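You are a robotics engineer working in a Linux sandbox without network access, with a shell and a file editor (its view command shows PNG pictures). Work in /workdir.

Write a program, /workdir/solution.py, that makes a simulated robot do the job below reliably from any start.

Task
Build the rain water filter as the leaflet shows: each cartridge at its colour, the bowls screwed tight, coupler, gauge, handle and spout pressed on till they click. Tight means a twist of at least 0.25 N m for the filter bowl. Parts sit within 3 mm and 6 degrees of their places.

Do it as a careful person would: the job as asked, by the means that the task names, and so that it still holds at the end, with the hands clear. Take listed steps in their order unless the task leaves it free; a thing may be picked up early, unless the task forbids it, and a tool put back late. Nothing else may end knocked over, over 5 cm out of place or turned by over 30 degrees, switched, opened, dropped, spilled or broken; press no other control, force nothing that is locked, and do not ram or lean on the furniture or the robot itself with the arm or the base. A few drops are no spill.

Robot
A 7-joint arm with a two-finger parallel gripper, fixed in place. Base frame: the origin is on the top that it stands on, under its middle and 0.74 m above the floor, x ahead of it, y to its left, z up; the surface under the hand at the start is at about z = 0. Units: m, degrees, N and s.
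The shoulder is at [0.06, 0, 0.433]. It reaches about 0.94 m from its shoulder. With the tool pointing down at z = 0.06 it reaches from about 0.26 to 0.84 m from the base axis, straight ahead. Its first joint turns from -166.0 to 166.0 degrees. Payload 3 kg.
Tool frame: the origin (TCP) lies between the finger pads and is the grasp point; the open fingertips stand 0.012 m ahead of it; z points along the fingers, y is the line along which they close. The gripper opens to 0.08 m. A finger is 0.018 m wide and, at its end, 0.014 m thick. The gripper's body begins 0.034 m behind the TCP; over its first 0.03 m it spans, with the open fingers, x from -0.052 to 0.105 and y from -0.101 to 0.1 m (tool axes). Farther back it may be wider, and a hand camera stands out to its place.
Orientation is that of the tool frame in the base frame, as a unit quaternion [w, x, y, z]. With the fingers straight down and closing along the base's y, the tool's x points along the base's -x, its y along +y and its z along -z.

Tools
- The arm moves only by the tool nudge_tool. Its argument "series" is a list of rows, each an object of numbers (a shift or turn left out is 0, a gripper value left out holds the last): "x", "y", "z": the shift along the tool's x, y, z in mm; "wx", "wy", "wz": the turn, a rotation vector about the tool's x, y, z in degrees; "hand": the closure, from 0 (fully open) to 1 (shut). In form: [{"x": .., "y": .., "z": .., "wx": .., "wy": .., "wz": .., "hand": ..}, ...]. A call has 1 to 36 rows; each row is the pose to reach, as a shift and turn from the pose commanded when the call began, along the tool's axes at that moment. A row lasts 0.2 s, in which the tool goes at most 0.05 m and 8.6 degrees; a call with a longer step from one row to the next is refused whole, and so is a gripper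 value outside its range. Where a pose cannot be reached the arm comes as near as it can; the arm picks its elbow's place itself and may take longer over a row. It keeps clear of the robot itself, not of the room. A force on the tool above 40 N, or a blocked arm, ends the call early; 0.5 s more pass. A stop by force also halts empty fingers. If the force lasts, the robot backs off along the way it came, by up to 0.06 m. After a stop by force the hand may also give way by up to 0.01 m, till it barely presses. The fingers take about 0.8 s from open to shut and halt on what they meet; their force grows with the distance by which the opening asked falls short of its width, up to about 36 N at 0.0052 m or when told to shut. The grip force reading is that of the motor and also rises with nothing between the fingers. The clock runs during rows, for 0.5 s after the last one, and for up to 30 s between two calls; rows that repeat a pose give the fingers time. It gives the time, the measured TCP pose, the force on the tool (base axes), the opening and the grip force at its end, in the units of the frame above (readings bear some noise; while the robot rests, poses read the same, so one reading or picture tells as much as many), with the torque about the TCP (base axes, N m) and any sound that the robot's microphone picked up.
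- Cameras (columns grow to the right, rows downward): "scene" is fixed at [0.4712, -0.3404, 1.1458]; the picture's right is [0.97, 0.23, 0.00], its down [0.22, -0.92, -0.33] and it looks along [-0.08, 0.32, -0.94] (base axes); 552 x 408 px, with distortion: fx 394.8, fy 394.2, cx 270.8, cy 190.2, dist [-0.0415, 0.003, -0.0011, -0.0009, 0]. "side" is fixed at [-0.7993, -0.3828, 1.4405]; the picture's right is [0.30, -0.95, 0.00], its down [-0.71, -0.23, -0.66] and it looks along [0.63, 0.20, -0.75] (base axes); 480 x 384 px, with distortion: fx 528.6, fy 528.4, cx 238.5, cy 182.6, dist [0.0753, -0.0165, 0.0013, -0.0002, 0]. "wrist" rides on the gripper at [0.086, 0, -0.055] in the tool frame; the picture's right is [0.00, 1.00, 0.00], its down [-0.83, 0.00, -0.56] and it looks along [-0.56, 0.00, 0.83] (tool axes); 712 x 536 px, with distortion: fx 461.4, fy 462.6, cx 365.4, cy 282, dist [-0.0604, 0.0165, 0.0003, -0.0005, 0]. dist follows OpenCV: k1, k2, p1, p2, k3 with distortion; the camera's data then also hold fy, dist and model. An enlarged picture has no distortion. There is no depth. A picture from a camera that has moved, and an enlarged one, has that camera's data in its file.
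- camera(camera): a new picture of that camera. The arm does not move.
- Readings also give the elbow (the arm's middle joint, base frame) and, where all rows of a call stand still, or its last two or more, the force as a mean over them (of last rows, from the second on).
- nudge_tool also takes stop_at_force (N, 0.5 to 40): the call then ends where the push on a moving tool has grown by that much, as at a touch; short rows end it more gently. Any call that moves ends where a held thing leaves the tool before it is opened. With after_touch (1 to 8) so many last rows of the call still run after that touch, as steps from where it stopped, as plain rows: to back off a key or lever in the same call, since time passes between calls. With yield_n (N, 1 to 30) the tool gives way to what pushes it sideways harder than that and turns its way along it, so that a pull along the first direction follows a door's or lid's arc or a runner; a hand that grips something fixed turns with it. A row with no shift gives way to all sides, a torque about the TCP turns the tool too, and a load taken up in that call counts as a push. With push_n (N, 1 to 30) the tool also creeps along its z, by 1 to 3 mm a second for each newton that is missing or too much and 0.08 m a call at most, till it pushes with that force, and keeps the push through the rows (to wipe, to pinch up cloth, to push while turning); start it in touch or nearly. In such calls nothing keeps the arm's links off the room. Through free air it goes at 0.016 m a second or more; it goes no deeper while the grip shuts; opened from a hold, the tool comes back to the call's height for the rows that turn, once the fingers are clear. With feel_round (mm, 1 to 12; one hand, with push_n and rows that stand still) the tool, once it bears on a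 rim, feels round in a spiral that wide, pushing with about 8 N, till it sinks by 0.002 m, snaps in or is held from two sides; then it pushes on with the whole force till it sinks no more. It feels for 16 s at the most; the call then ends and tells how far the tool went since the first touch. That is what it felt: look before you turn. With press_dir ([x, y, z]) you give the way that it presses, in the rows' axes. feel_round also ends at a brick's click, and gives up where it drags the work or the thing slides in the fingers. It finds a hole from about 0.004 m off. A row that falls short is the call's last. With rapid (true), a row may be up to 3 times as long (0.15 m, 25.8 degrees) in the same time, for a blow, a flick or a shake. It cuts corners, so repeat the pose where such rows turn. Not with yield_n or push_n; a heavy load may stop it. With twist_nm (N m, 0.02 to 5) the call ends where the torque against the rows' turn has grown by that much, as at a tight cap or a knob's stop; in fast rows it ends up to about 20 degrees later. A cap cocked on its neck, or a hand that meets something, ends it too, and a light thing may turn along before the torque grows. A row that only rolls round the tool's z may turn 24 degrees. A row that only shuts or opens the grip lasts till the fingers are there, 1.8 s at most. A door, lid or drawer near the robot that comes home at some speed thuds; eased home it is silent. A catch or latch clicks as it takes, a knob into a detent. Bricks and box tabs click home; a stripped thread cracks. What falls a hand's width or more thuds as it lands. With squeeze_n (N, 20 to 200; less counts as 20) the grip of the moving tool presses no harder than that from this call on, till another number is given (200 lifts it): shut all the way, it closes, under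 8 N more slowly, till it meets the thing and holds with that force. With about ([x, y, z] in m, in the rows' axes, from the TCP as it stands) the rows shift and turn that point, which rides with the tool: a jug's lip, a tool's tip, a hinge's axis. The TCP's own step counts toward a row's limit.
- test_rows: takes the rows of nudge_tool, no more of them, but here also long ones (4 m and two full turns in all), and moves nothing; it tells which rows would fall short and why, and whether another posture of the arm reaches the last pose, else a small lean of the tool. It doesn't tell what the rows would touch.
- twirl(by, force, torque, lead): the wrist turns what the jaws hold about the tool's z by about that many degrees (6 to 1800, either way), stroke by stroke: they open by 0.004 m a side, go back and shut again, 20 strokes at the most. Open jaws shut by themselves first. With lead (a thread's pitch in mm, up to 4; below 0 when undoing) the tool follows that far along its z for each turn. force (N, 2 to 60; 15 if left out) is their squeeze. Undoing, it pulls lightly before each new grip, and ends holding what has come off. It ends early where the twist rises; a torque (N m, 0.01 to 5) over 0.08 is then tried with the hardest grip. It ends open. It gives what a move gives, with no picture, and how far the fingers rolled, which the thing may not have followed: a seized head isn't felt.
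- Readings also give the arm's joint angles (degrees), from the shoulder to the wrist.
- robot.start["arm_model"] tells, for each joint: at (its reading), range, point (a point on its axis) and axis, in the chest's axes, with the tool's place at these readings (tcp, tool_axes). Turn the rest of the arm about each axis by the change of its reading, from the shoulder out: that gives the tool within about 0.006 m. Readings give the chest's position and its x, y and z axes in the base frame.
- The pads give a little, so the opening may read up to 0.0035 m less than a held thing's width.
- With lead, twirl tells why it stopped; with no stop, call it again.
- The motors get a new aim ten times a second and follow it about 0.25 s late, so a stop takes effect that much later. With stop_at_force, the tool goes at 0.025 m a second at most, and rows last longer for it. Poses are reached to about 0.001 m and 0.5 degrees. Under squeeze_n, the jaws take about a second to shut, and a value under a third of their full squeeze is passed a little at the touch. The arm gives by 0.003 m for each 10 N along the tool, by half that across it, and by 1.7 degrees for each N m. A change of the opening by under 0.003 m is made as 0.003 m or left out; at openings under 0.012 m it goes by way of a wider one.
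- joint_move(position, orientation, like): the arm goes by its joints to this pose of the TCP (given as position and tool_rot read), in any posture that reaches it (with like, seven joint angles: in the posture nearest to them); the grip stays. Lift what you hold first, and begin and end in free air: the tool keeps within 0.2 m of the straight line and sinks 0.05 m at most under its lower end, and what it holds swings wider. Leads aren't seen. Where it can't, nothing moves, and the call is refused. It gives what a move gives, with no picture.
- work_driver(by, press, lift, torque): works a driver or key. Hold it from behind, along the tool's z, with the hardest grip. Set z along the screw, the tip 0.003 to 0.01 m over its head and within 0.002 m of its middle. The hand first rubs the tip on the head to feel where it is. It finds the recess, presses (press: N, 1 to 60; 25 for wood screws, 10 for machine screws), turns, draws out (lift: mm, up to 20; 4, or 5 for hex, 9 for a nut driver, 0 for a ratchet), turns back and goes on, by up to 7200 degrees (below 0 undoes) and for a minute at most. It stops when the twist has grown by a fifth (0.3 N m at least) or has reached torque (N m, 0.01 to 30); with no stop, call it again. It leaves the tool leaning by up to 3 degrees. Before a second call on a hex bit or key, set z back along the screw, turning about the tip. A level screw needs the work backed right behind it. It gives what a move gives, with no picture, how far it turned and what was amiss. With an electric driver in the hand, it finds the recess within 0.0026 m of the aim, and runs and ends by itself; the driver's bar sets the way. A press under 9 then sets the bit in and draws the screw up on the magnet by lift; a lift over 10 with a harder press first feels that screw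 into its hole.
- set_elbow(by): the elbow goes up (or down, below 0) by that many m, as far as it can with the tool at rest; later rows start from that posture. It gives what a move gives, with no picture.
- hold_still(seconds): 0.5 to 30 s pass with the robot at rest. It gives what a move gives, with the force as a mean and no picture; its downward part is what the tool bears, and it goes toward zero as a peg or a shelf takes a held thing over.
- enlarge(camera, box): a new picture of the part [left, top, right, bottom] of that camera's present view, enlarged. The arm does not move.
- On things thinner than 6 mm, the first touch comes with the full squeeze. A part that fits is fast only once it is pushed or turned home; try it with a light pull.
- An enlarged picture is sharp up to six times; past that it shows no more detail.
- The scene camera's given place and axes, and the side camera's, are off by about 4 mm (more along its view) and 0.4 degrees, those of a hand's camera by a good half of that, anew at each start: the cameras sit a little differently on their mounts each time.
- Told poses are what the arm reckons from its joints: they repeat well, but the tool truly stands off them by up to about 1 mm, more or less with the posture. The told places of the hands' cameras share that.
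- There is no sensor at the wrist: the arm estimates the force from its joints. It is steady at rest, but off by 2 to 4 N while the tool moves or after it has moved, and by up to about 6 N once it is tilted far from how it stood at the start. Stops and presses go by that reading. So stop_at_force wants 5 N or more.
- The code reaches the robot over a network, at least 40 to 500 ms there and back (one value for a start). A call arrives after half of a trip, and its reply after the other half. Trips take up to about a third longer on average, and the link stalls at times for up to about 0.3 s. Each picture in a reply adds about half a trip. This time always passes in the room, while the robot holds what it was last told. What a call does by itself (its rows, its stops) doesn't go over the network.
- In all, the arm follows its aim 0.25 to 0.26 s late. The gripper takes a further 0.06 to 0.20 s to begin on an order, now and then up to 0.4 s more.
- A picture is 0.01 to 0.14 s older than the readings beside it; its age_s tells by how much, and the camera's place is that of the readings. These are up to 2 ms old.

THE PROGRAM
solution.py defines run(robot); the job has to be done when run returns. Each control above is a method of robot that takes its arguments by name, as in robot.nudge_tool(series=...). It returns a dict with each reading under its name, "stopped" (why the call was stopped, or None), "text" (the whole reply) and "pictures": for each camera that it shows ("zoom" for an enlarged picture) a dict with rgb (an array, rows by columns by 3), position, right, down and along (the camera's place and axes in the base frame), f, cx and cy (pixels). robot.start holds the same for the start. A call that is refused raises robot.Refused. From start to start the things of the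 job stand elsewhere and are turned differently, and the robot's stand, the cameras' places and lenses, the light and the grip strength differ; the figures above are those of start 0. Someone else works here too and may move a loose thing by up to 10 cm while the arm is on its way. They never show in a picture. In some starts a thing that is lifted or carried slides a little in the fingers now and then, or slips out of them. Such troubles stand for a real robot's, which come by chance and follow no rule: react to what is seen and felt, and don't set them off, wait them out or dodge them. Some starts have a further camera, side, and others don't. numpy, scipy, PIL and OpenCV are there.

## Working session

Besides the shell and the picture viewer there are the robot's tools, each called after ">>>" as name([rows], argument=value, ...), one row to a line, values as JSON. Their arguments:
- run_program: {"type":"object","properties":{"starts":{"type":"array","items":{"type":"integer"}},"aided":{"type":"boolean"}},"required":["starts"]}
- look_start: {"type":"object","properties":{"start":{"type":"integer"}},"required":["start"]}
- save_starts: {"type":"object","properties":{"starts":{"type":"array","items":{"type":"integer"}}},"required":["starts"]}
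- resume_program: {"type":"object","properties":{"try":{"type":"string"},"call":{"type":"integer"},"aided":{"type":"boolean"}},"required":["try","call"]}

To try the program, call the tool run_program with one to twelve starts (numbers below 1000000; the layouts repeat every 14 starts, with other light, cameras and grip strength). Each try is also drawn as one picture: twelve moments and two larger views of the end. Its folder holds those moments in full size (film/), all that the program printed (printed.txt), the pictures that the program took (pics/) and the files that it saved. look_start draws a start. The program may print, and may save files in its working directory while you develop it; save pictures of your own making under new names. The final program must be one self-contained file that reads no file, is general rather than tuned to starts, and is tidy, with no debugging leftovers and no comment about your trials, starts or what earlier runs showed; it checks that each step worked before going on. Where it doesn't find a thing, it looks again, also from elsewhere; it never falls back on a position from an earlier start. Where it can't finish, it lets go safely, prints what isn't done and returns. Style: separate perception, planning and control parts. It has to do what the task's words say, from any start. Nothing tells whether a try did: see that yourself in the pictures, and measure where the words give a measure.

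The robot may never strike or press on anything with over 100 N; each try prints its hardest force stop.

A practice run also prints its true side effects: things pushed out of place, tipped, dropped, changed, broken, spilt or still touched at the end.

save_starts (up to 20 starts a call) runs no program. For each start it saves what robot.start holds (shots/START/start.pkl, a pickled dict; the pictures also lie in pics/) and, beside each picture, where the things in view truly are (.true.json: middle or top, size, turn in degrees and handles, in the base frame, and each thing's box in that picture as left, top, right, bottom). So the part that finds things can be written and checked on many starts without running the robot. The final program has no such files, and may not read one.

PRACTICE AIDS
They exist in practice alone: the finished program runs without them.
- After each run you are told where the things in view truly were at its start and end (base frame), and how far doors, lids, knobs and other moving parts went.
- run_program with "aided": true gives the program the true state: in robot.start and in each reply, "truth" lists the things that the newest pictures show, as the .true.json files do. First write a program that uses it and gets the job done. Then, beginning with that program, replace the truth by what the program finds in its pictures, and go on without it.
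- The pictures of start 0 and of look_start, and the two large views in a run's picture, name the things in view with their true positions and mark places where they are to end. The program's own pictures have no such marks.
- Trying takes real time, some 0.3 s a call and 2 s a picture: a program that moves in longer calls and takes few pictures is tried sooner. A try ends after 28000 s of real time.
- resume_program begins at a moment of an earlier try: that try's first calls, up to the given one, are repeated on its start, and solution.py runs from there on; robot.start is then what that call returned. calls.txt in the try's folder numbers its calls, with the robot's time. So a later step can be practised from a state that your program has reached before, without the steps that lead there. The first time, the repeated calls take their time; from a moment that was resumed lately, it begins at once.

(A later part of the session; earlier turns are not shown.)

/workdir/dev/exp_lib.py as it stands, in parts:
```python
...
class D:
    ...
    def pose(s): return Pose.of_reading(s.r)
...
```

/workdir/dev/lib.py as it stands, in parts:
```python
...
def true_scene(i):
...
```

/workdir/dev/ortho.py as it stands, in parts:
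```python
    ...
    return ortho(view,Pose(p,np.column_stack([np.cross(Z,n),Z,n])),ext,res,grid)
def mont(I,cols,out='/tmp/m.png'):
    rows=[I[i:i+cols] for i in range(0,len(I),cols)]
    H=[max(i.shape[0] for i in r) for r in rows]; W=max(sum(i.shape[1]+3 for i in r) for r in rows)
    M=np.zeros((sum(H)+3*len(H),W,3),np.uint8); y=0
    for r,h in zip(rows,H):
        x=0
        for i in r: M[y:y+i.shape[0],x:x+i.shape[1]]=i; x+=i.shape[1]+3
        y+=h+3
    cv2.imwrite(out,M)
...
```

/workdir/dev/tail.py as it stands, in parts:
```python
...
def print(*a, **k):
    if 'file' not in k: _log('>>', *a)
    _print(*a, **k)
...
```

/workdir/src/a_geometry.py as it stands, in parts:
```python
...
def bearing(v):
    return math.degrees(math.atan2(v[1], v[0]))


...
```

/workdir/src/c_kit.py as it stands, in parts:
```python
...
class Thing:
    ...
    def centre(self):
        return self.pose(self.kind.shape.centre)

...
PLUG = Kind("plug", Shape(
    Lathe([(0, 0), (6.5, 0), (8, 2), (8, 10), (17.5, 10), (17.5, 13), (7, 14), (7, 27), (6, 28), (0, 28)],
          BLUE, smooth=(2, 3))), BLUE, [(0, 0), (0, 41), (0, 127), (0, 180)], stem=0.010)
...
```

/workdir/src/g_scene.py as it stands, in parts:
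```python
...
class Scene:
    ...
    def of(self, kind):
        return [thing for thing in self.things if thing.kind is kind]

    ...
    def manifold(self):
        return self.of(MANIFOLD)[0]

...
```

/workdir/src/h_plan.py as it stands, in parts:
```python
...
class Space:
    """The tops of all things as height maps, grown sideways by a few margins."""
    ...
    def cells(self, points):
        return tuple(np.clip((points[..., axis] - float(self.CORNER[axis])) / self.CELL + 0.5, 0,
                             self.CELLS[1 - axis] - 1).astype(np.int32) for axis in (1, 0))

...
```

```bash
cd /workdir && sed -n 251,500p src/h_plan.py
```

```text
        costs = 1.2 * (1 + R[:, 2, 2]) + 0.006 * np.degrees(np.arccos(np.clip(-R[:, 2, 2], -1, 1))) + 3 * np.abs(R[:, 2, 1])
        wrist = np.linalg.norm(p - R[:, :, 2] * self.arm.FLANGE.p[2] - self.arm.shoulder, axis=1)
        costs[(R[:, 2, 2] > 0.1) | (np.abs(R[:, 2, 1]) > 0.55) | (wrist > 0.8)] = np.inf
        jaws = fingers(round(1000 * gap))
        for points, lift, above, least, weight in ((HAND.points(0.04), 0.0, 0.7, 0.004, 0.0),
                                                   (jaws.points(0.004), slack, 0.0, 0.002, 0.005),
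                                                   (HAND.points(0.008), 0.0, 0.7, 0.004, 0.005)):
            some = np.flatnonzero(costs < np.inf)
            for chunk in np.array_split(some, 1 + len(some) // 200):
                room = self.space.room(placed(points, R[chunk], p[chunk] + lift * Z), above)
                costs[chunk] += narrowness(room, least, weight)
        return costs

    def best_posture(self, way, extra=lambda q: 0.0):
        """The posture at the first of some tool poses from which the arm follows them best, and its cost."""
        first = self.arm.postures(way[0], 4.0)
        costs = self.posture_costs(first)
        first = q = first[costs < np.inf]
        costs, traced = costs[costs < np.inf], [q]
        for pose in [pose for start, end in zip(way, way[1:]) for pose in start.line_to(end, 0.04, 12)]:
            q, there = self.arm.follow(q, pose)
            costs = np.where(there & (np.abs(q - traced[-1]).max(1) < 30), np.maximum(costs, self.posture_costs(q)), np.inf)
            traced.append(q)
        costs = costs + extra(first)
        some = np.argsort(costs)[:min(24, np.isfinite(costs).sum())]
        if len(some) == 0:
            return None, np.inf
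        room = self.arm_room(np.array(traced)[:, some].reshape(-1, 7), HAND.points(0.04))
        costs = costs[some] + narrowness(room.reshape(-1, len(some)).min(0), 0.004, 0.008)
        return first[some[costs.argmin()]], costs.min()

    def station(self, grasp, pose, moves=()):
        """The station for a grasp of the part at a pose; its cost is infinite if there is no way to it."""
        shape, tool = self.part.kind.shape, pose @ grasp.pose
        hand = np.concatenate([fingers(round(1000 * grasp.opening)).points(0.003), HAND.points(0.008)])
        work = [move @ tool for move in moves]
        for back in (0.0, 0.04) if len(self.arm.postures(tool, 4.0)) else ():
            aside = tool.ahead(-back)(hand)
            sweep = np.concatenate([aside + Z * lift for lift in (0.004, 0.01, 0.02, 0.035, 0.05)])
            if not grasp.slack and (shape.distance(pose.inverse()(sweep)).min() < 0.0003 or self.space.sunk(aside, 0) > 0):
                continue
            part, lowest = pose(shape.points(0.008)), aside[:, 2].min()
            beneath = self.space.maps[2][self.space.cells(part)].max() if grasp.carries else 0.0
            least = max(0.05, 0.025 + part[:, 2].max() - lowest, 0.025 + beneath - part[:, 2].min())
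            for rise, cost in ((max(least, self.free_air - lowest, 0.08), 0.0), (least, 0.4)):
                station = Station(grasp, pose, back, min(rise, 0.17), work)
                way = [station.top, station.aside, tool] + (work or [station.above, station.top] * (back > 0))
                station.posture, station.cost = self.best_posture(way, lambda q: cost)
                if station.cost < np.inf:
                    return station
        return Station(grasp, pose)

    def reach(self, some_grasps, poses, moves=()):
        """The cheapest station of one of some grasps at one of some poses of the part, or None."""
        stations = cheapest([Options(self, some_grasps, poses, moves=moves)])
        return stations and stations[0]

    def transfer(self, start, goals, pitch=180.0, limit=14.0, moves=()):
        """The cheapest transfer of the part from a pose to one of some poses, or None."""
        some = [grasp for grasp in grasps(self.part.kind) if grasp.pitch <= pitch + 1]
        picks = Options(self, some, self.part.kind.alike(start))
        stations = cheapest([picks, Options(self, some, goals, picks.costs.min(1) < np.inf, moves)], limit)
        return stations and Transfer(*stations)

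    def free_spots(self, count=3):
        """Places on the table, within easy reach, with the most room about them."""
        taken = np.uint8(self.space.maps[0] < 0.001)
        outside = np.zeros_like(taken)
        cv2.fillConvexPoly(outside, np.int32(self.space.cells(self.scene.table)[::-1]).T, 1)
        room = cv2.distanceTransform(taken & outside, cv2.DIST_L2, 5)[::5, ::5] * Space.CELL
        spots = np.dstack([*np.indices(room.shape)[::-1] * 5 * Space.CELL + Space.CORNER[:, None, None], 0 * room])
        merit = np.minimum(room, 0.13) - 0.5 * np.abs(np.linalg.norm((spots - self.arm.shoulder)[..., :2], axis=-1) - 0.5)
        merit -= 0.05 * np.linalg.norm(spots - self.part.centre, axis=-1) + (room < self.part.kind.shape.size + 0.01)
        chosen = []
        while len(chosen) < count and merit.max() > -0.5:
            chosen.append(spots.reshape(-1, 3)[merit.argmax()])
            merit[np.linalg.norm(spots - chosen[-1], axis=-1) < 0.12] = -1.0
        return chosen

    def resting(self, rest, spot):
        """The poses in which the part has a certain rest at a spot on the table."""
        kind = self.part.kind
        poses = [Pose(spot, turn(Z, yaw)) @ rest.shifted(-rest.R @ kind.shape.centre * (1, 1, 0)) for yaw in range(0, 360, 20)]
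        return [pose @ twin for pose in poses[::2] for twin in kind.twins[::6]] if kind.round and rest.axis[2] < 0.99 else poses

    def next_transfer(self, seat):
        """The transfer to make now, and the cost of all: to the seat, or to a rest on the table that leads there."""
        kind, start = self.part.kind, self.part.pose
        best = self.transfer(start, kind.alike(seat), 90)
        limit = best.cost if best else 24.0
        for rest in sorted(kind.rests, key=lambda rest: -rest.axis[2]):
            for spot in self.free_spots() if limit > 4.5 and rest.axis[2] > start.axis[2] - 0.1 else ():
                first = self.transfer(start, self.resting(rest, spot), limit=limit - 2.5)
                if first:
                    then = self.transfer(first.place.pose, kind.alike(seat), 90)
                    cost = first.cost + 1.5 + (then.cost if then else 8.0)
                    if cost < limit and (then or rest.axis[2] > start.axis[2] + 0.1):
                        best, limit = first, cost
                    break
        return best, limit

    def to_table(self, rest, limit):
        """The cheapest transfer to a rest at a free spot, or None."""
        spots = self.free_spots(1)
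        return self.transfer(self.part.pose, self.resting(rest, spots[0]), limit=limit) if spots else None

    def put_down(self, grasp):
        """A station at which the held part rests on the table, as upright as it can; or None."""
        for rest, spot in itertools.product(sorted(self.part.kind.rests, key=lambda rest: -rest.axis[2]), self.free_spots()):
            station = self.reach([grasp], self.resting(rest, spot))
            if station:
                return station
        return None

    def screwing(self, pose):
        """A station from which the hand turns a bowl clockwise, by as long a stroke as there is room for."""
        best = None
        for stroke in (150, 105, 75, 45, 30):
            moves = [Pose().turned(turn(Z, -angle), pose.p) for angle in range(15, stroke + 1, 15)]
            station = self.reach(BOWL_TURNS, BOWL.alike(pose), moves)
            if station:
                station.cost += station.grasp.cost + 90 / stroke
                best = station if best is None or station.cost < best.cost else best
        return best

    def ways_out(self):
        """Ways on which the part, caged in a cartridge, can be drawn over the table; those to near, open places first."""
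        cell, half = 2 * Space.CELL, 70
        points = self.part.centre * (1, 1, 0) + np.dstack([*np.mgrid[-half:half + 1, -half:half + 1] * cell,
                                                           np.zeros((2 * half + 1,) * 2)])
        tops = self.space.maps[0][self.space.cells(points)]
        low, middle, high = (ndimage.distance_transform_edt(tops < height) * cell for height in (0.003, 0.009, 0.05))
        room = np.minimum(low - 0.008, middle - 0.018).ravel()
        weight = np.where(room < -0.002, 1e4, 1 + 0.02 / np.maximum(room, 0.001))
        index = np.arange(room.size).reshape(tops.shape)
        pairs = np.hstack([[index[1:-1, 1:-1].ravel(), np.roll(index, step, (0, 1))[1:-1, 1:-1].ravel()]
                           for step in ((0, 1), (1, 0), (1, 1), (1, -1))])
        points = points.reshape(-1, 3)
        lengths = np.linalg.norm(np.subtract(*points[pairs]), axis=1) * weight[pairs].mean(0)
        costs, before = dijkstra(coo_matrix((lengths, pairs), (room.size,) * 2), False, room.size // 2, True)
        costs += 8 * np.maximum(0.09 - high.ravel(), 0) + 8 * np.maximum(0.015 - room, 0)
        costs += 8 * np.maximum(0.22 - np.linalg.norm((points - self.arm.shoulder)[:, :2], axis=1), 0)
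        while costs.min() < 4.0:
            way = [costs.argmin()]
            costs[np.linalg.norm(points - points[way[0]], axis=1) < 0.03] = np.inf
            while before[way[-1]] >= 0:
                way.append(before[way[-1]])
            corners = cv2.approxPolyDP(np.float32(points[way[::-1], :2]), 0.003, False)[:, 0]
            yield [np.append(corner - corners[0], 0.0) for corner in corners[1:]]

    def raking(self, seat, rakes):
        """A cartridge, and a transfer of it that cages the part in its bore and draws it to where the hand fits."""
        kind, start = self.part.kind, self.part.pose
        highest = start(kind.shape.points(0.002))
        highest = highest[highest[:, 2] > highest[:, 2].max() - 0.002].mean(0)
        cage = Pose(highest - Z * RAKE_DEPTH)
        rakes = sorted(rakes, key=lambda thing: thing.fixed + np.linalg.norm(thing.centre - start.p))
        for way in itertools.islice(self.ways_out(), 6):
            if way and self.transfer(start.shifted(way[-1]), kind.alike(seat), 90, 6.0):
                moves = [Pose(shift) for a, b in zip([0 * Z] + way, way) for shift in steps(a, b, 0.03)[1:]]
                for rake in rakes:
                    planner = Planner(self.arm, self.scene, rake, self.shunned, self.part)
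                    transfer = planner.transfer(rake.pose, CARTRIDGE.alike(cage), 90, moves=moves + [moves[-1].shifted(0.06 * Z)])
                    if transfer:
                        return rake, transfer
        return None

    def viewpoint(self, point, distance, q, seen_from=()):
        """A posture in free air from which the camera sees a point at a distance, and not from near earlier eyes."""
        R = np.array([turn(Z, yaw) @ turn(Y, 180 + pitch) for yaw in range(0, 360, 15) for pitch in (-45, -30, -15, 0, 15)])
        eyes = point - R @ CAMERA.axis * distance
        p = eyes - R @ CAMERA.p
        sight = point + (eyes - point)[:, None] * np.linspace(0.02 / distance, 1, 40)[:, None]
        costs = 0.5 * self.hand_costs(R, p, JAW_RANGE) + 3.0 * (self.space.sunk(sight, 1) > 0)
        hand = placed(hand_points(), R, p)
        costs[(hand[..., 2].min(1) < self.free_air) | (self.space.room(hand) < 0.024)] = np.inf
        for earlier in seen_from:
            costs += 3 * np.maximum((R @ CAMERA.R[:, 0]) @ earlier.R[:, 0] - 0.2, 0)
        best = (None, 12.0)
        for index in np.argsort(costs)[:60]:
            if costs[index] < best[1]:
                posture, cost = self.best_posture([Pose(p[index], R[index])], lambda other: np.abs(other - q).max(1) / 200)
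                best = min(best, (posture, cost + costs[index]), key=lambda pair: pair[1])
        return best[0]

    def room_on_way(self, q, carried):
        """The room of the arm, the hand and what it carries (points in the tool's frame), and their lowest height."""
        origins, rotations = self.arm.frames(q)
        points = placed(carried, rotations[:, -1], origins[:, -1])
        return np.minimum(self.space.room(points), self.arm_room(q, carried[::7])), points[..., 2].min(1)

    def route(self, start, goal, carried, direct=True):
        """Postures that lead to a goal through free air, or None: two trees grow from its ends till they meet."""
        ends = np.array([start, goal])
        end_room, end_height = self.room_on_way(ends, carried)
        dearest = max(5.0, 1.3 * self.posture_costs(ends).max())

        def free(a, b):
            q = np.linspace(a, b, 2 + int(np.abs(b - a).max() / 3))[1:]
            away = np.abs(q[:, None] - ends).max(2)
            room, height = self.room_on_way(q, carried)
            return ((room >= np.minimum((0.6 * end_room + 0.0007 * np.maximum(away - 6, 0)).min(1), 0.024)).all()
                    and (height >= np.minimum((end_height - 0.01 + 0.002 * away).min(1), self.free_air)).all()
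                    and self.posture_costs(q).max() <= dearest)

        def grow(tree, target, strides):
            way = min(tree, key=lambda way: np.linalg.norm(way[-1] - target))
            for _ in range(strides):
                step = (target - way[-1]) / max(np.linalg.norm(target - way[-1]) / self.random.uniform(8, 50), 1.0)
                if not step.any() or not free(way[-1], way[-1] + step):
                    break
                way = way + [way[-1] + step]
                tree.append(way)
            return way

        if direct and free(start, goal):
            return [goal]
        trees = [[ends[0]]], [[ends[1]]]
        for attempt in range(600):
            target = ends[0] + (ends[1] - ends[0]) * np.clip(self.random.uniform(-0.5, 1.5), 0, 1)
            target[1:4] += (np.array([5, 0, 100]) - target[1:4]) * self.random.random()
            own = grow(trees[attempt % 2], target + self.random.normal(size=7) * (5 + attempt / 10), 3)
            other = grow(trees[1 - attempt % 2], own[-1], 20)
            if np.allclose(own[-1], other[-1]):
                way, stops = (own + other[-2::-1])[::-1 if attempt % 2 else 1], [0]
                while stops[-1] < len(way) - 1:
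                    last = len(way) - 1 if direct or len(stops) > 1 else len(way) // 2
                    stops.append(next((index for index in range(last, stops[-1] + 1, -1)
                                       if free(way[stops[-1]], way[index])), stops[-1] + 1))
                return [way[index] for index in stops[1:]]
        return None


@functools.cache
def hand_points():
    return np.concatenate([HAND.points(0.015), fingers(80).points(0.012), fingers(20).points(0.012)])
```

```bash
cd /workdir && cat src/j_work.py
```

```text
class Worker:
    """Looks at things, and picks, carries and places one part at a time."""

    def __init__(self, robot):
        self.hand, self.arm, self.scene = Hand(robot), Arm(robot.start), Scene()
        self.mount, self.cast = Pose(), (0.05, -0.005)
        self.held, self.grasp = None, None  # the part in the fingers, and how it sits there
        self.way_back = []  # tool poses that lead back to free air
        self.shunned = []

    def planner(self, part=None):
        return Planner(self.arm, self.scene, part or self.held, self.shunned)

    def look(self):
        if self.held:
            self.held.pose = self.hand.tool @ self.grasp.pose.inverse()
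        return View(self.hand.picture(), self.mount, self.cast, [(fingers(round(1000 * self.hand.gap)), self.hand.tool)])

    def go(self, posture):
        """Goes through free air to a posture."""
        carried = hand_points()
        if self.held:
            carried = np.concatenate([carried, self.grasp.pose.inverse()(self.held.kind.shape.points(0.012))])
        planner = self.planner()
        for attempt in range(3):
            stops = planner.route(self.hand.q, posture, carried, direct=attempt == 0)
            if stops is None:
                break
            if all(self.hand.swing(self.arm, stop) for stop in stops):
                return self.check_hold()
        self.shunned.append(posture)
        raise Setback("no way there")

    def look_at(self, point, distance, seen_from=()):
        """A view of a point from about a distance, or None if the arm cannot get one."""
        for reach in (1.0, 1.25, 1.6):
            posture = self.planner().viewpoint(point, reach * distance, self.hand.q, [view.pose for view in seen_from])
            if posture is not None:
                with contextlib.suppress(Setback):
                    self.go(posture)
                    return self.look()
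        return None

    def enter(self, station):
        """Goes to the top of a station, and makes sure that the arm can get down from there."""
        self.go(station.posture)
        self.way_back = [station.top]
        if not self.hand.can_follow(station.above if self.held else station.aside, station.tool, *station.work):
            self.shunned.append(station.posture)
            raise Setback("the arm cannot get down there")

    def advance(self, *poses):
        """Moves among the things, where nothing should be met."""
        arrived = self.hand.move(*poses)
        self.check_hold()
        if not arrived:
            self.shunned.append(self.hand.q)
            raise Setback("something is in the way")

    def retreat(self):
        way, self.way_back = self.way_back, []
        if way and not self.hand.move(*way, guard=25.0, length=0.012):
            self.hand.move(self.hand.tool.shifted(Z * max(way[-1].p[2] - self.hand.tool.p[2], 0.01)), guard=25.0)

    def check_hold(self):
        if self.held and self.hand.gap < 0.4 * self.grasp.width:
            part, self.held = self.held, None
            self.scene.lose(part, self.hand.tool.p * (1, 1, 0))
            raise Setback("it has slipped out of the fingers")

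    def sight(self, part, station, view, thorough):
        """The station for the part as a view shows it."""
        if not self.scene.shows(view, part):
            return station
        pose = self.scene.find_again([view], part, thorough)
        if pose is None:
            self.scene.lose(part, part.centre)
            raise Setback("it is not where it was")
        part.pose = pose
        pose = part.kind.nearest(pose, station.pose)
        distance, angle = pose.gap_to(station.pose)
        tool = pose @ station.grasp.pose
        if distance > 0.012 or angle > 12 or (distance > 0.002 and np.isinf(self.planner(part).hand_costs(
                tool.R[None], tool.p[None], station.grasp.opening, station.grasp.slack)[0])):
            raise Setback("it lies otherwise than it seemed")
        return station.at(pose)

    def grip(self, part, station):
        """Shuts the fingers on the part, which they centre between them."""
        grasp = station.grasp
        self.hand.shut()
        if not 0.7 * grasp.width - 0.001 < self.hand.gap < grasp.width + 0.003:
            gap = self.hand.gap
            self.hand.open_to(grasp.opening)
            self.shunned.append(self.hand.q)
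            raise Setback(f"the fingers closed to {1000 * gap:.0f} mm")
        off = station.tool.inverse()(self.hand.tool.p)
        self.held, self.grasp = part, grasp.moved_to(grasp.pose @ Pose(off * (1, 0, 1)))

    def pick(self, part, station):
        """Takes the part and lifts it to free air."""
        grasp = station.grasp
        self.hand.open_to(grasp.opening)
        if not any(self.scene.in_sight(pose @ CAMERA, part) for pose in (station.top, station.aside.shifted(0.04 * Z))):
            view = self.look_at(part.centre, 0.25)
            station = self.sight(part, station, view, True) if view else station
        self.enter(station)
        station = self.sight(part, station, self.look(), True)
        tips = station.aside(fingers(round(1000 * grasp.opening)).corners)[:, 2].min()
        clear = np.clip(part.pose(part.kind.shape.corners)[:, 2].max() + 0.012 - tips, 0.03, station.rise)
        self.advance(station.top, station.aside.shifted(clear * Z))
        station = self.sight(part, station, self.look(), False)
        self.way_back = [station.aside, station.top]
        if grasp.slack:
            self.advance(station.aside.shifted(clear * Z), station.tool.shifted(0.005 * Z))
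            if not self.hand.move(station.tool.shifted(-0.0005 * Z), guard=Hand.TOUCH, length=0.001):
                self.hand.shift(0.0003 * Z)
        else:
            self.advance(station.aside.shifted(clear * Z), station.aside, station.tool)
        self.grip(part, station)
        part.fixed, self.way_back = False, [station.above, station.top]
        self.hand.move(station.tool.shifted(0.022 * Z), guard=32.0)
        self.retreat()
        self.check_hold()

    def look_at_held(self):
        """A view, from which the held part's place in the fingers is brought up to date."""
        view, tool, part = self.look(), self.hand.tool, self.held
        fit = fit_held(view, part, tool)
        if fit.support > Scene.LIKELY:
            part.pose = fit.pose
            self.grasp = self.grasp.moved_to(fit.pose.inverse() @ tool)
        view.hand.append(part.body)
        return view

    def hover(self, station, height, locate):
        """Brings the held part to a height over its goal, which views locate; returns the station as corrected."""
        self.enter(station)
        views, planned = [], station
        for attempt in range(5):
            views.append(self.look_at_held())
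            goal = self.held.kind.nearest(locate(views[-2:]), planned.pose)
            station = planned.at(goal, self.grasp.in_line_with(planned.grasp, self.held.kind))
            distance, angle = station.tool.gap_to(planned.tool)
            if distance > 0.015 or angle > 10:
                raise Setback("it has shifted in the fingers")
            aim = station.tool.shifted(Z * min(height, station.rise))
            self.way_back = [station.above, station.top]
            distance, angle = self.hand.tool.gap_to(aim)
            self.advance(*[station.above] * (attempt == 0), aim)
            if attempt and distance < 0.0015 and angle < 1.2:
                break
        return station

    def release(self, station, opening=None):
        """Lets go of the held part where it is, and goes back to free air."""
        part, tool = self.held, self.hand.tool
        part.pose, self.held = tool @ self.grasp.pose.inverse(), None
        self.hand.open_to(opening or self.grasp.opening)
        self.way_back = [tool.ahead(-station.back), tool.ahead(-station.back).shifted(Z * station.rise)]
        self.retreat()

    def put_down(self, station):
        """Sets the held part on the table."""
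        part = self.held
        station = self.hover(station, 0.015, lambda views: station.pose)
        free = self.hand.force
        self.hand.move(station.tool.shifted(-0.003 * Z), guard=Hand.TOUCH, length=0.001)
        self.check_hold()
        if self.hand.tool.p[2] > station.tool.p[2] + 0.006:
            raise Setback("the place on the table is taken")
        self.hand.relax(free)
        self.release(station)
        part.pose = station.pose

    def rake(self, part, station):
        """Cages a small part in the bore of the held cartridge and draws it along the station's work."""
        def locate(views):
            part.pose = self.scene.fit_resting(views, part.kind, part.pose, (part, self.held)).pose
            return station.pose.shifted(part.centre - centre)

        centre = part.centre
        caged = self.hover(station, RAKE_DEPTH + 0.015, locate)
        self.advance(caged.tool)
        way = [caged.tool.shifted(pose.p - station.tool.p) for pose in station.work]
        self.hand.move(*way[:-1])
        part.pose = part.pose.shifted((self.hand.tool.p - caged.tool.p) * (1, 1, 0))
        self.way_back = [self.hand.tool.shifted(0.06 * Z)]
        self.retreat()
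        self.check_hold()

    def come_to(self, station, kind, locate, height=0.0):
        """Brings the open hand to a height over a station at the manifold; returns the station as corrected."""
        self.hand.open_to(station.grasp.opening)
        self.enter(station)
        station = station.at(kind.nearest(locate([self.look()]), station.pose))
        self.way_back = [station.aside, station.top]
        self.advance(station.top, station.aside.shifted(height * Z), station.tool.shifted(height * Z))
        return station

    def clicked(self):
        return self.hand.heard("snap", "click")

    def drive_home(self, seat, home, free):
        """Presses till the tool is at a height, with a click if the seat has one; tells whether that came about."""
        done = False
        for push in seat.pushes:
            if not done:
                self.hand.press(free, push, home - 0.006, lambda: self.clicked() and self.hand.tool.p[2] < home + 0.001)
                done = self.clicked() if seat.clicks else self.hand.tool.p[2] < home + 0.002
        self.hand.relax(free)
        return done

    def insert(self, seat, station, locate):
        """Sets the held part into its seat and presses it home; tells whether it is felt or heard to be there."""
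        depth = seat.depth - seat.proud
        station = self.hover(station, depth + 0.008, locate)
        hand, home, free = self.hand, station.tool.p[2], self.hand.force
        entered = home + depth - 0.0025
        hand.sounds.clear()
        hand.move(station.tool.shifted(-0.002 * Z), guard=Hand.TOUCH, length=0.001)
        self.check_hold()
        if hand.tool.p[2] > entered:
            hand.press(free, min(seat.pushes[0], 10.0), entered)
        if hand.tool.p[2] > entered:
            hand.call("nudge_tool", series=[{}] * 3, push_n=max(0.8 * seat.pushes[0], 8.0), feel_round=4.0,
                      press_dir=(-Z @ hand.tool.R).tolist())
            self.check_hold()
            self.look_at_held()
            off = self.held.pose.p - station.pose.p
            if not self.clicked() and (hand.tool.p[2] > entered + 0.0005 or np.linalg.norm(off[:2]) > 0.005):
                hand.relax(free)
                raise Setback("it does not go in")
        done = self.drive_home(seat, home, free)
        if seat.clicks and not done:
            raise Setback("it does not click")
        self.release(station)
        return done

    def press_again(self, seat, part, station, locate):
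        """Grips a part that may sit high in its seat and presses it hard; tells whether it is felt or heard to be home."""
        station = self.come_to(station, part.kind, locate)
        self.grip(part, station)
        free = self.hand.force
        self.hand.sounds.clear()
        self.hand.press(free, seat.pushes[-1], station.tool.p[2] - seat.depth, self.clicked)
        self.hand.relax(free)
        self.release(station)
        return self.clicked() or not seat.clicks

    def hang_seal(self, station, locate):
        """Sets the held seal on top of its boss, and lets it go so that it hangs round the boss."""
        station = self.hover(station, 0.026, locate)
        free = self.hand.force
        self.hand.move(station.tool.shifted(-0.003 * Z), guard=Hand.TOUCH, length=0.001)
        self.check_hold()
        if self.hand.tool.p[2] > station.tool.p[2] + 0.005:
            raise Setback("it does not get down to the boss")
        self.hand.relax(free)
        self.release(station, 0.009)

    def press_seal(self, seat, station, locate):
        """Slides a seal down its boss with the fingertips; tells whether they got down to its seat."""
        station = self.come_to(station, SEAL, locate, seat.depth + 0.006)
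        free = self.hand.force
        self.hand.move(station.tool.shifted(-0.001 * Z), guard=Hand.TOUCH, length=0.001)
        done = self.drive_home(seat, station.tool.p[2], free)
        self.way_back = [station.above, station.top]
        self.retreat()
        return done

    def tighten(self, axle):
        """Turns the gripped bowl on by single degrees; tells whether it then stands against a firm twist."""
        self.hand.shut()
        for _ in range(14):
            self.hand.twist(self.hand.tool, axle, 1.2)
            if self.hand.reading["torque"][2] > TIGHT:
                return True
        return False

    def screw(self, station, locate):
        """Turns a bowl down its thread with a light grip, stroke by stroke; tells whether it has come tight."""
        hand, stroke, tight = self.hand, 15 * len(station.work), False
        station = self.come_to(station, BOWL, locate)
        axle = station.pose.p
        for _ in range(1400 // stroke):
            if hand.tool.gap_to(station.tool)[0] > 0.0008:
                self.advance(station.tool)
            hand.shut(20.0)
            if abs(hand.gap - station.grasp.width) > 0.004:
                hand.open_to(station.grasp.opening)
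                raise Setback("the fingers do not find the bowl")
            tight = hand.twist(station.tool, axle, stroke, THREAD_PITCH, twist_nm=0.5) and self.tighten(axle)
            angle = station.tool.gap_to(hand.tool)[1]
            hand.open_to(station.grasp.opening)
            hand.twist(station.tool.turned(turn(Z, -angle), axle), axle, -angle, THREAD_PITCH)
            if tight:
                break
        self.retreat()
        return tight
```

```bash
cd /workdir && cat src/k_job.py; cat dev/lib.py; cat dev/build.py
```

```text
class Job(Worker):
    """Surveys the table, and builds the parts in as the leaflet orders."""

    TRIES = 9  # setbacks that one seat may have
    SEEN_HOME = 0.004  # a part that is seen to sit higher than this is not home

    def __init__(self, robot):
        super().__init__(robot)
        self.labels = {}  # the shade of the colour label at each cartridge's seat
        self.begun, self.built = {}, {}  # the parts that are in their seats, and those that are known to be home
        self.felt = set()  # the seats at which the part was felt or heard to go home
        self.setbacks = collections.Counter()

    def sweep(self, radius=0.5, height=0.78, bearings=(-105, -70, -35, 0, 35, 70, 105)):
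        """Views straight down from high up, all round the robot's front."""
        views = []
        for angle in sorted(bearings, reverse=self.hand.q[0] > 0):
            out = heading(angle)
            camera = Pose(self.arm.shoulder * (1, 1, 0) + radius * out + height * Z, np.column_stack([np.cross(out, Z), -out, -Z]))
            posture, cost = self.planner().best_posture([camera @ CAMERA.inverse()])
            with contextlib.suppress(Setback):
                if cost < 2.0:
                    self.go(posture)
                    views.append(self.look())
        return views

    def survey(self):
        self.hand.call("nudge_tool", series=self.hand.rows(self.hand.way([self.hand.tool.shifted(0.12 * Z)], 0.03)))
        views = self.sweep()
        self.cast = colour_cast(views)
        for view in views:
            view.adjust(self.mount, self.cast)
        if not self.scene.find_furniture(views):
            views += self.sweep(0.42, 0.7, (-120, -85, -50, -15, 15, 50, 85, 120))
            if not self.scene.find_furniture(views):
                raise Setback("the manifold, the rack, the block of fittings or the leaflet is not to be seen")
        near = []
        for x in (0.1, -0.1, 0.05, -0.05, 0.0):
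            view = self.look_at(self.scene.manifold.pose((x, 0, DECK)), 0.3, near)
            near += [view] if view else []
        self.mount = self.scene.calibrate(near, views)
        self.labels = dict(zip(CARTRIDGE_SEATS, self.scene.label_shades(near)))
        self.scene.find_parts(views + near)
        self.search()

    def confirm(self):
        """Looks from near by at the parts that far views have left in doubt, and drops those that are not there."""
        for part in [thing for thing in self.scene.things if thing.doubtful]:
            view = self.look_at(part.centre, 0.27) if part.doubtful else None
            for thing in [thing for thing in self.scene.things if view and thing.doubtful]:
                if thing is part or (self.scene.in_sight(view.pose, thing) and view.pixel_size(thing.centre) < 0.0008):
                    self.scene.confirm(view, thing)

    def search_about(self, place, distances):
        views = []
        for distance in distances:
            view = self.look_at(place, distance, views) if self.scene.missing() else None
            if view:
                views.append(view)
                self.scene.refresh(views)
        self.confirm()

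    def search(self):
        """Looks for the parts that are missing: about where they were lost, then from high up, then place by place."""
        self.confirm()
        while self.scene.lost_at:
            self.search_about(self.scene.lost_at.pop(), (0.36, 0.42))
        if self.scene.missing():
            self.scene.refresh(self.sweep())
            self.confirm()
        places = np.array([self.arm.shoulder * (1, 1, 0) + radius * heading(angle)
                           for radius, step in ((0.25, 45), (0.5, 30), (0.75, 22)) for angle in range(-135, 136, step)])
        for place in places[self.scene.on_table(places, 0.0)]:
            self.search_about(place, (0.42,))

    def place_of(self, seat):
        return self.scene.manifold.pose @ seat.pose

    def goal_of(self, seat):
        """The pose in which a part is let go at its seat."""
        return self.place_of(seat).shifted(Z * seat.proud)

    def locator(self, seat, pose):
        """What tells from views where a pose at a seat lies."""
        under = self.built[CARTRIDGE_SEATS[PLUG_SEATS.index(seat)]] if seat.kind is PLUG else self.scene.manifold
        return lambda views: self.scene.correction(views, under, pose.p, self.held) @ pose

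    def part_for(self, seat):
        """The loose part for a seat: the cartridge of its colour, or else the one that is nearest."""
        if seat.kind in self.scene.missing():
            self.search()
        loose = [thing for thing in self.scene.of(seat.kind) if not thing.fixed]
        if not loose or (seat.kind is CARTRIDGE and CARTRIDGE in self.scene.missing()):
            raise Setback("it is not to be found")
        if seat.kind is CARTRIDGE:
            seats = sorted((other for other in self.labels if other not in self.built), key=self.labels.get)
            return sorted(loose, key=lambda thing: thing.shade)[seats.index(seat)]
        if self.held in loose:
            return self.held
        loose.sort(key=lambda thing: np.linalg.norm(thing.centre - self.place_of(seat).p))
        return loose[self.setbacks[seat] // 3 % len(loose)]

    def set_aside(self):
        """Puts the held part on the table."""
        station = self.planner().put_down(self.grasp)
        if station is None:
            raise Setback("there is no way to put it down")
        self.put_down(station)

    def draw_out(self, part, seat):
        """Draws a small part that the hand cannot get at into the open; tells whether there was a way to."""
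        capped = [self.built[under] for under, over in zip(CARTRIDGE_SEATS, PLUG_SEATS) if over in self.built]
        rakes = [thing for thing in self.scene.of(CARTRIDGE) if thing not in capped]
        plan = self.planner(part).raking(self.goal_of(seat), rakes)
        if plan:
            rake, transfer = plan
            self.pick(rake, transfer.pick)
            self.built = {other: thing for other, thing in self.built.items() if thing is not rake}
            self.felt &= {*self.built, *self.begun}
            self.rake(part, transfer.place)
        return bool(plan)

    def clear_pockets(self):
        """Moves the small parts into the open that would be hard to get at by the time of their turn."""
        for seat, before in ((PLUG_SEATS[1], CARTRIDGE_SEATS), (STRAINER_SEAT, BOWL_SEATS)):
            later = self.scene.with_things([Thing(other.kind, self.place_of(other), True) for other in before])
            for part in self.scene.of(seat.kind):
                if Planner(self.arm, later, part, self.shunned).next_transfer(self.goal_of(seat))[1] > 5.5:
                    if self.held:
                        self.set_aside()
                    planner = self.planner(part)
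                    transfer = planner.to_table(part.kind.rests[0], 4.0)
                    if transfer:
                        self.pick(part, transfer.pick)
                        self.put_down(transfer.place)
                    else:
                        self.draw_out(part, seat)

    def bring(self, seat):
        """Gets the part for a seat into the fingers, by way of the table if need be; returns the station at the seat."""
        goal = self.goal_of(seat)
        for _ in range(4):
            part = self.part_for(seat)
            if self.held:
                station = self.held is part and self.planner().reach([self.grasp], part.kind.alike(goal))
                if station and station.cost < 6 and self.setbacks[seat] % 3 < 2:
                    return station
                self.set_aside()
            transfer, _ = self.planner(part).next_transfer(goal)
            if transfer is None:
                if part.kind in (PLUG, STRAINER) and self.draw_out(part, seat):
                    raise Setback("it had to be drawn into the open first")
                raise Setback("the hand cannot get at it")
            self.pick(part, transfer.pick)
            if np.linalg.norm(transfer.place.pose.p - goal.p) < 1e-6:
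                return transfer.place
            self.put_down(transfer.place)
        raise Setback("it does not come upright")

    def is_home(self, seat):
        """Whether the part in a seat was felt or heard to go home, and is seen there. It is lost if no view shows it."""
        part, place, views, heights = self.begun[seat], self.place_of(seat), [], []
        for attempt in range(3):
            view = self.look_at(place(part.kind.shape.centre), 0.22, views) if attempt else self.look()
            views += [view] if view else []
            height = view and self.scene.height_at(view, part, place, seat.depth)
            heights += [] if height is None else [max(height, 0.0)]
            if heights and (min(heights) < self.SEEN_HOME or seat not in self.felt):
                break
        if not heights:
            self.felt.discard(seat)
            self.scene.lose(self.begun.pop(seat), part.centre)
            raise Setback("it is not at its seat")
        part.pose = place.shifted(Z * min(heights))
        return seat in self.felt and min(heights) < self.SEEN_HOME

    def set_in(self, seat):
        """Brings a part to its seat; tells whether that has made it fast, as far as the hand can feel or hear."""
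        station = self.bring(seat)
        part, locate = self.held, self.locator(seat, self.goal_of(seat))
        try:
            if seat.kind is SEAL:
                self.hang_seal(station, locate)
                return False
            return self.insert(seat, station, locate) and seat.kind is not BOWL
        finally:
            if self.held is None and part in self.scene.things:
                part.pose, part.fixed, self.begun[seat] = self.goal_of(seat), True, part

    def make_fast(self, seat):
        """Presses or screws home the part that sits in a seat; tells whether the hand felt or heard it get there."""
        part, place = self.begun[seat], self.place_of(seat)
        planner = self.planner(part)
        if seat.kind is SEAL:
            station = planner.reach(SEAL_PRESSES, SEAL.alike(place))
        elif seat.kind is BOWL:
            station = planner.screwing(place)
        else:
            station = planner.reach([grasp for grasp in grasps(part.kind) if grasp.pitch < 61], part.kind.alike(part.pose))
        if station is None:
            raise Setback("the hand cannot get at it in its seat")
        locate = self.locator(seat, station.pose)
        self.shunned.append(station.posture)
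        if seat.kind is SEAL:
            return self.press_seal(seat, station, locate)
        return self.screw(station, locate) if seat.kind is BOWL else self.press_again(seat, part, station, locate)

    def build(self, seat):
        """Builds a part in at a seat. One that will not go home is taken out and set in anew."""
        if seat in self.begun and seat not in self.felt and seat.kind is not SEAL and self.setbacks[seat] % 3 == 2:
            self.begun.pop(seat).fixed = False
        if seat not in self.begun and self.set_in(seat):
            self.felt.add(seat)
        if not self.is_home(seat):
            if self.held:
                self.set_aside()
            if self.make_fast(seat):
                self.felt.add(seat)
            if not self.is_home(seat):
                raise Setback("it is not yet home")
        self.built[seat] = self.begun.pop(seat)
        self.built[seat].pose = self.place_of(seat)

    def open_seats(self):
        return [seat for step in LEAFLET for seat in step if seat not in self.built]

    def next_seat(self):
        """The seat to do now: in the leaflet's first open step, the bosses near the robot first."""
        step = next(step for step in LEAFLET if any(seat not in self.built for seat in step))
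        seats = [seat for seat in step if seat not in self.built]
        if len(step) == len(BOSS_X):
            seats.sort(key=lambda seat: np.linalg.norm((self.place_of(seat).p - self.arm.shoulder)[:2]))
        return min(seats, key=lambda seat: self.setbacks[seat] // 5)

    def attempt(self, name, action, *arguments):
        """Tries a step; after a setback the hand is back in free air."""
        try:
            action(*arguments)
            return True
        except Setback as setback:
            print(f"{name}: {setback}")
            with contextlib.suppress(Setback):
                self.retreat()
                self.check_hold()
            return False

    def work(self):
        if not self.labels:
            if not any(self.attempt("survey", self.survey) for _ in range(3)):
                return
            any(self.attempt("clearing", self.clear_pockets) for _ in range(4))
        while self.open_seats():
            seat = self.next_seat()
            if self.attempt(seat.name, self.build, seat):
                self.shunned.clear()
            else:
                self.setbacks[seat] += 1
                if self.setbacks[seat] >= self.TRIES:
                    break

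    def finish(self):
        """Puts down what is still held, leaves the hand clear, and tells what is not done."""
        for _ in range(3):
            if self.held:
                self.attempt("putting down", self.set_aside)
        self.attempt("withdrawing", self.retreat)
        undone = [seat.name for seat in self.open_seats()]
        print("Not done: " + ", ".join(undone) if undone else "The filter is built.")


def run(robot):
    job = Job(robot)
    try:
        job.work()
    finally:
        job.finish()
import pickle,glob,time,json,sys
for _f in sorted(glob.glob('/workdir/src/*.py'))+['/workdir/dev/ortho.py']: exec(compile(open(_f).read(),_f,'exec'))
np.set_printoptions(suppress=True,linewidth=200,precision=4)
def undistorted(p):
    if 'dist' not in p or not np.any(p['dist']): return p
    K=np.array([[p['f'],0,p['cx']],[0,p.get('fy',p['f']),p['cy']],[0,0,1]]); q=dict(p); q['rgb']=cv2.undistort(p['rgb'],K,np.array(p['dist'],float)); q.pop('dist'); return q
def truth_of(i):
    T={}
    for f in glob.glob(f'/workdir/shots/{i}/pics/*.true.json'):
        for t in json.load(open(f))['things']: T[(t['name'],tuple(t['centre']))]=t
    return list(T.values())
PAL=np.array([(200,200,200),(255,220,150),(255,60,0),(0,200,0),(0,0,255),(0,220,255),(60,140,200),(30,40,70)],float)
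def paint_pic(v): return (np.einsum('khw,kc->hwc',v.paints/255.,PAL)).astype(np.uint8)
def sweep_of(i):
    d=glob.glob(f'/workdir/runs/0[12][09]_start{14+i}/calls.pkl')[0]; C=pickle.load(open(d,'rb')); out=[]; last=None
    for n,kw,r in C:
        if n=='enlarge':
            if kw['camera']=='wrist': out.append((r['pictures']['zoom'],last))
        else: last=r
    return out
def sweep_views(i,**kw): return [View(p,hand=[(fingers(80),Pose.of_reading(r)),(HAND_BODY,Pose.of_reading(r))][:1],**kw) for p,r in sweep_of(i)]
HAND_BODY=None
KINDS={k.name:k for k in globals().copy().values() if isinstance(k,Kind)}
def furn(i):
    cast,tab,T=pickle.load(open('/tmp/furn.pkl','rb'))[i]
    return sweep_views(i,cast=cast),tab,[Thing(KINDS[n],Pose(p,R)) for n,p,R in T]
def furn2(i):
    cast,tab,T,m=pickle.load(open('/tmp/furn2.pkl','rb'))[i]
    return sweep_views(i,cast=cast,mount=Pose(*m)),tab,[Thing(KINDS[n],Pose(p,R)) for n,p,R in T]
def crops(V,p,half=.08,size=260,items=(),n=3):
    out=[]
    for v in sorted(V,key=lambda v:np.linalg.norm(v.project(p)-v.size/2)):
        u=v.project(p)
        if not v.contains(u) or not v.visible(p[None])[0]: continue
        h=half/v.pixel_size(p); sc=size/2/h; im=overlay(v,items,sc,False)
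        out.append(cv2.getRectSubPix(im,(size,size),tuple((u*sc).astype(float)))[::-1,::-1])
    return out[:n]
def scene_of(i):
    tab,T=pickle.load(open(f'/workdir/dev/scene{i}.pkl','rb')); S=Scene(); S.table=tab; S.things=[Thing(KINDS[n],Pose(p,R),n in('stand','manifold')) for n,p,R in T]; return S
TNAMES={'seal':'bowl seal','cartridge':'cartridge','plug':'plug','strainer':'strainer','bowl':'filter bowl','coupler':'coupler','gauge':'gauge','handle':'handle','spout':'spout'}
def true_scene(i):
    S=scene_of(i); TR=truth_of(i); old=S.things[5:]; S.things=S.things[:5]
    for k in PARTS:
        for t in [x for x in TR if x['name'].endswith(TNAMES[k.name])]:
            c=np.array(t['centre']); R=turn(Z,t['yaw'])
            if t['tilt']>5:
                o=min([x for x in old if x.kind is k],key=lambda x:np.linalg.norm(x.centre-c)); a=o.pose.axis*(1 if abs(angle_between(o.pose.axis,Z)-t['tilt'])<10 else -1)
                rest=min(k.rests,key=lambda r:abs(angle_between(r.axis,Z)-t['tilt'])); P=Pose(R=turn(Z,bearing(a)))@rest; P=P.shifted((c-P(k.shape.centre))*[1,1,0])
            else: P=Pose([c[0],c[1],t['foot_top_z'][0]],R)
            if k is not SPOUT: S.things.append(Thing(k,P)); S.things[-1].name=t['name']
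        if len(S.of(k))<PARTS[k] and k is not SPOUT: S.things+=[x for x in old if x.kind is k]
    for t in S.things[:5]: t.pose.p[2]=0
    g=S.of(GAUGE)[0].pose; H=Pose([*g.p[:2],0],g.R); S.of(HOLDER)[0].pose=H; S.things.append(Thing(SPOUT,H@Pose([.062,.062,.007])))
    return S
def seats_of(M):
    out=[(SEAL,M@Pose([x,0,.04])) for x in BOSS_X]+[(CARTRIDGE,M@Pose([x,0,.058])) for x in BOSS_X]+[(PLUG,M@Pose([x,0,.138])) for x in BOSS_X]+[(BOWL,M@Pose([x,0,.045])) for x in BOSS_X]
    return out+[(STRAINER,M@Pose([*INLET,.062])),(COUPLER,M@Pose([*INLET,.05])),(GAUGE,M@Pose([*GAUGE_PORT,.042],turn(Z,180))),(SPOUT,M@Pose([*SPOUT_PORT,.044],turn(Z,90))),(HANDLE,M@Pose([*TAP_STEM,.052]))]
def stream(path):
    f=open(path,'rb')
    while True:
        try: yield pickle.load(f)
        except EOFError: return
def pic_of(run,n):
    for m,name,kw,r in stream(f'/workdir/runs/{run}/calls.pkl'):
        if m==n:
            z=dict(r['pictures']['zoom']); z['rgb']=cv2.imdecode(np.frombuffer(z['rgb'],np.uint8),-1); return z
def crop_at(run,n,p,half=.05,size=400,items=()):
    v=View(pic_of(run,n),Pose(),(0.05,-0.005)); p=np.array(p,float); u=v.project(p); h=half/v.pixel_size(p); sc=size/2/h
    im=cv2.getRectSubPix(overlay(v,items,sc,False),(size,size),tuple((u*sc).astype(float)))[::-1,::-1].copy(); cv2.putText(im,str(n),(3,14),0,.5,(0,255,255),1); return im
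def state_at(run,n):
    import io
    NAMED={k.name:k for k in list(globals().values()) if isinstance(k,Kind)}; NAMED.update({"seat "+s.name:s for st in LEAFLET for s in st}); NAMED.update({k:v for k,v in globals().items() if isinstance(v,type)})
    class U(pickle.Unpickler):
        def persistent_load(s,k): return NAMED[k]
    p=f'/workdir/runs/{run}/state_{n:04d}.pkl'
    b=next((b for m,b in stream(f'/workdir/runs/{run}/looks.pkl') if m==n),None) or open(p,'rb').read()
    return U(io.BytesIO(b)).load()
def view_at(run,n,st=None):
    st=st or state_at(run,n); last=None
    for m,name,kw,r in stream(f'/workdir/runs/{run}/calls.pkl'):
        if 'joint angles' in r: last=r
        if m==n: break
    z=dict(r['pictures']['zoom']); z['rgb']=cv2.imdecode(np.frombuffer(z['rgb'],np.uint8),-1)
    v=View(z,st['mount'],st['cast'],[(fingers(round(1000*last['finger_gap'])),Pose.of_reading(last))]); v.tool=Pose.of_reading(last); v.n=n; return v
def looks_of(run): return [m for m,b in stream(f'/workdir/runs/{run}/looks.pkl')]
def vcrop(v,p,half=.05,size=330,items=(),occ=()):
    p=np.array(p,float); u=v.project(p); h=half/v.pixel_size(p); sc=size/2/h
    im=cv2.getRectSubPix(overlay(v,items,sc,False,occ),(size,size),tuple((u*sc).astype(float)))[::-1,::-1].copy(); cv2.putText(im,str(getattr(v,'n','')),(3,14),0,.5,(0,255,255),1); return im
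def show(run,ns,kind,half=.06,size=380,cols=4,pt=None):
    ims=[]; V={}; last=None
    for m,name,kw,r in stream(f'/workdir/runs/{run}/calls.pkl'):
        if 'joint angles' in r: last=r
        if m in ns: V[m]=(r,last)
    for n in ns:
        st=state_at(run,n); r,last=V[n]; z=dict(r['pictures']['zoom']); z['rgb']=cv2.imdecode(np.frombuffer(z['rgb'],np.uint8),-1)
        v=View(z,st['mount'],st['cast'],[(fingers(round(1000*last['finger_gap'])),Pose.of_reading(last))]); v.n=n; tool=Pose.of_reading(last)
        if half is None: im=cv2.resize(overlay(v,[t.body for t in st['scene'].things if t.kind is kind],1,False),(size,size*536//712))[::-1,::-1].copy(); cv2.putText(im,str(n),(3,14),0,.5,(0,255,255),1); ims.append(im); continue
        T=st['scene'].of(kind); g=st['held'] if st['held'] is not None and st['held'].kind is kind else min(T,key=lambda t:np.linalg.norm((t.centre-tool.p)[:2]))
        ims.append(vcrop(v,g.centre if pt is None else pt,half=half,size=size,items=[g.body]))
    mont(ims,cols)
"""build.py final | dev [until=NAME] [resume=runs/X/state_N.pkl] [extra=file]"""
import pickle,sys,glob,base64,re
o=dict(a.split('=',1) for a in sys.argv[2:]); s=''.join(open(f).read().rstrip('\n')+'\n\n\n' for f in sorted(glob.glob('/workdir/src/*.py'))).rstrip('\n')+'\n'
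if sys.argv[1]=='dev':
    r=(int(re.search(r'state_(\d+)',o['resume']).group(1)),base64.b64encode(open(o['resume'],'rb').read()).decode(),base64.b64encode(pickle.dumps({k:v for k,v in pickle.load(open('/workdir/shots/5/start.pkl','rb')).items() if k in('arm_model','chest position')})).decode()) if 'resume' in o else None
    s+=open('/workdir/dev/tail.py').read()+'UNTIL=%r\nRESUME=%r\n'%(o.get('until'),r)+(open(o['extra']).read() if 'extra' in o else '')
open('/workdir/solution.py','w').write(s); compile(s,'s','exec')
```

```bash
cd /workdir && cat > /tmp/p1.py <<'EOF'
exec(open('/workdir/dev/lib.py').read())
ims=[]
for i in (0,2,4,6,8,12,9,10):
    S=true_scene(i); sp=Space(S); H=sp.maps[0]
    r0,c0=sp.cells(np.array([0.05,-0.3,0])); r1,c1=sp.cells(np.array([0.45,0.25,0]))
    im=cv2.applyColorMap(np.uint8(np.clip(H[r0:r1,c0:c1]/0.14,0,1)**0.6*255),cv2.COLORMAP_VIRIDIS)[::-1]
    im=cv2.resize(im,None,fx=2,fy=2,interpolation=0); cv2.putText(im,str(i),(3,14),0,.6,(255,255,255),2); ims.append(im)
    print(i,[tuple(np.round(t.centre[:2],3)) for t in S.of(PLUG)], 'M',S.manifold.pose.p[:2].round(3),round(bearing(S.manifold.pose.R[:,0])))
cv2.imwrite('/tmp/m.png',np.vstack([np.hstack(ims[:4]),np.hstack(ims[4:])]))
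EOF
OMP_NUM_THREADS=1 python /tmp/p1.py | sed 's/np.float64//g'
```

```text
0 [((0.172), (0.025)), ((0.335), (-0.185)), ((0.15), (-0.37))] M [0.38  0.074] 45
2 [((0.141), (-0.165)), ((0.408), (-0.076)), ((0.059), (-0.336))] M [0.214 0.12 ] 90
4 [((0.322), (-0.165)), ((0.239), (0.068)), ((0.181), (0.027))] M [0.378 0.076] 45
6 [((0.181), (-0.069)), ((0.19), (0.04)), ((0.24), (-0.124))] M [0.378 0.073] 45
8 [((0.29), (0.102)), ((0.279), (-0.153)), ((0.187), (0.006))] M [0.378 0.074] 45
12 [((0.297), (-0.154)), ((0.263), (0.098)), ((0.168), (-0.072))] M [0.38  0.075] 45
9 [((0.246), (-0.135)), ((0.316), (-0.219)), ((0.408), (-0.263))] M [0.216 0.119] 90
10 [((0.178), (-0.409)), ((0.189), (-0.175)), ((0.225), (-0.301))] M [ 0.468 -0.216] 0
```

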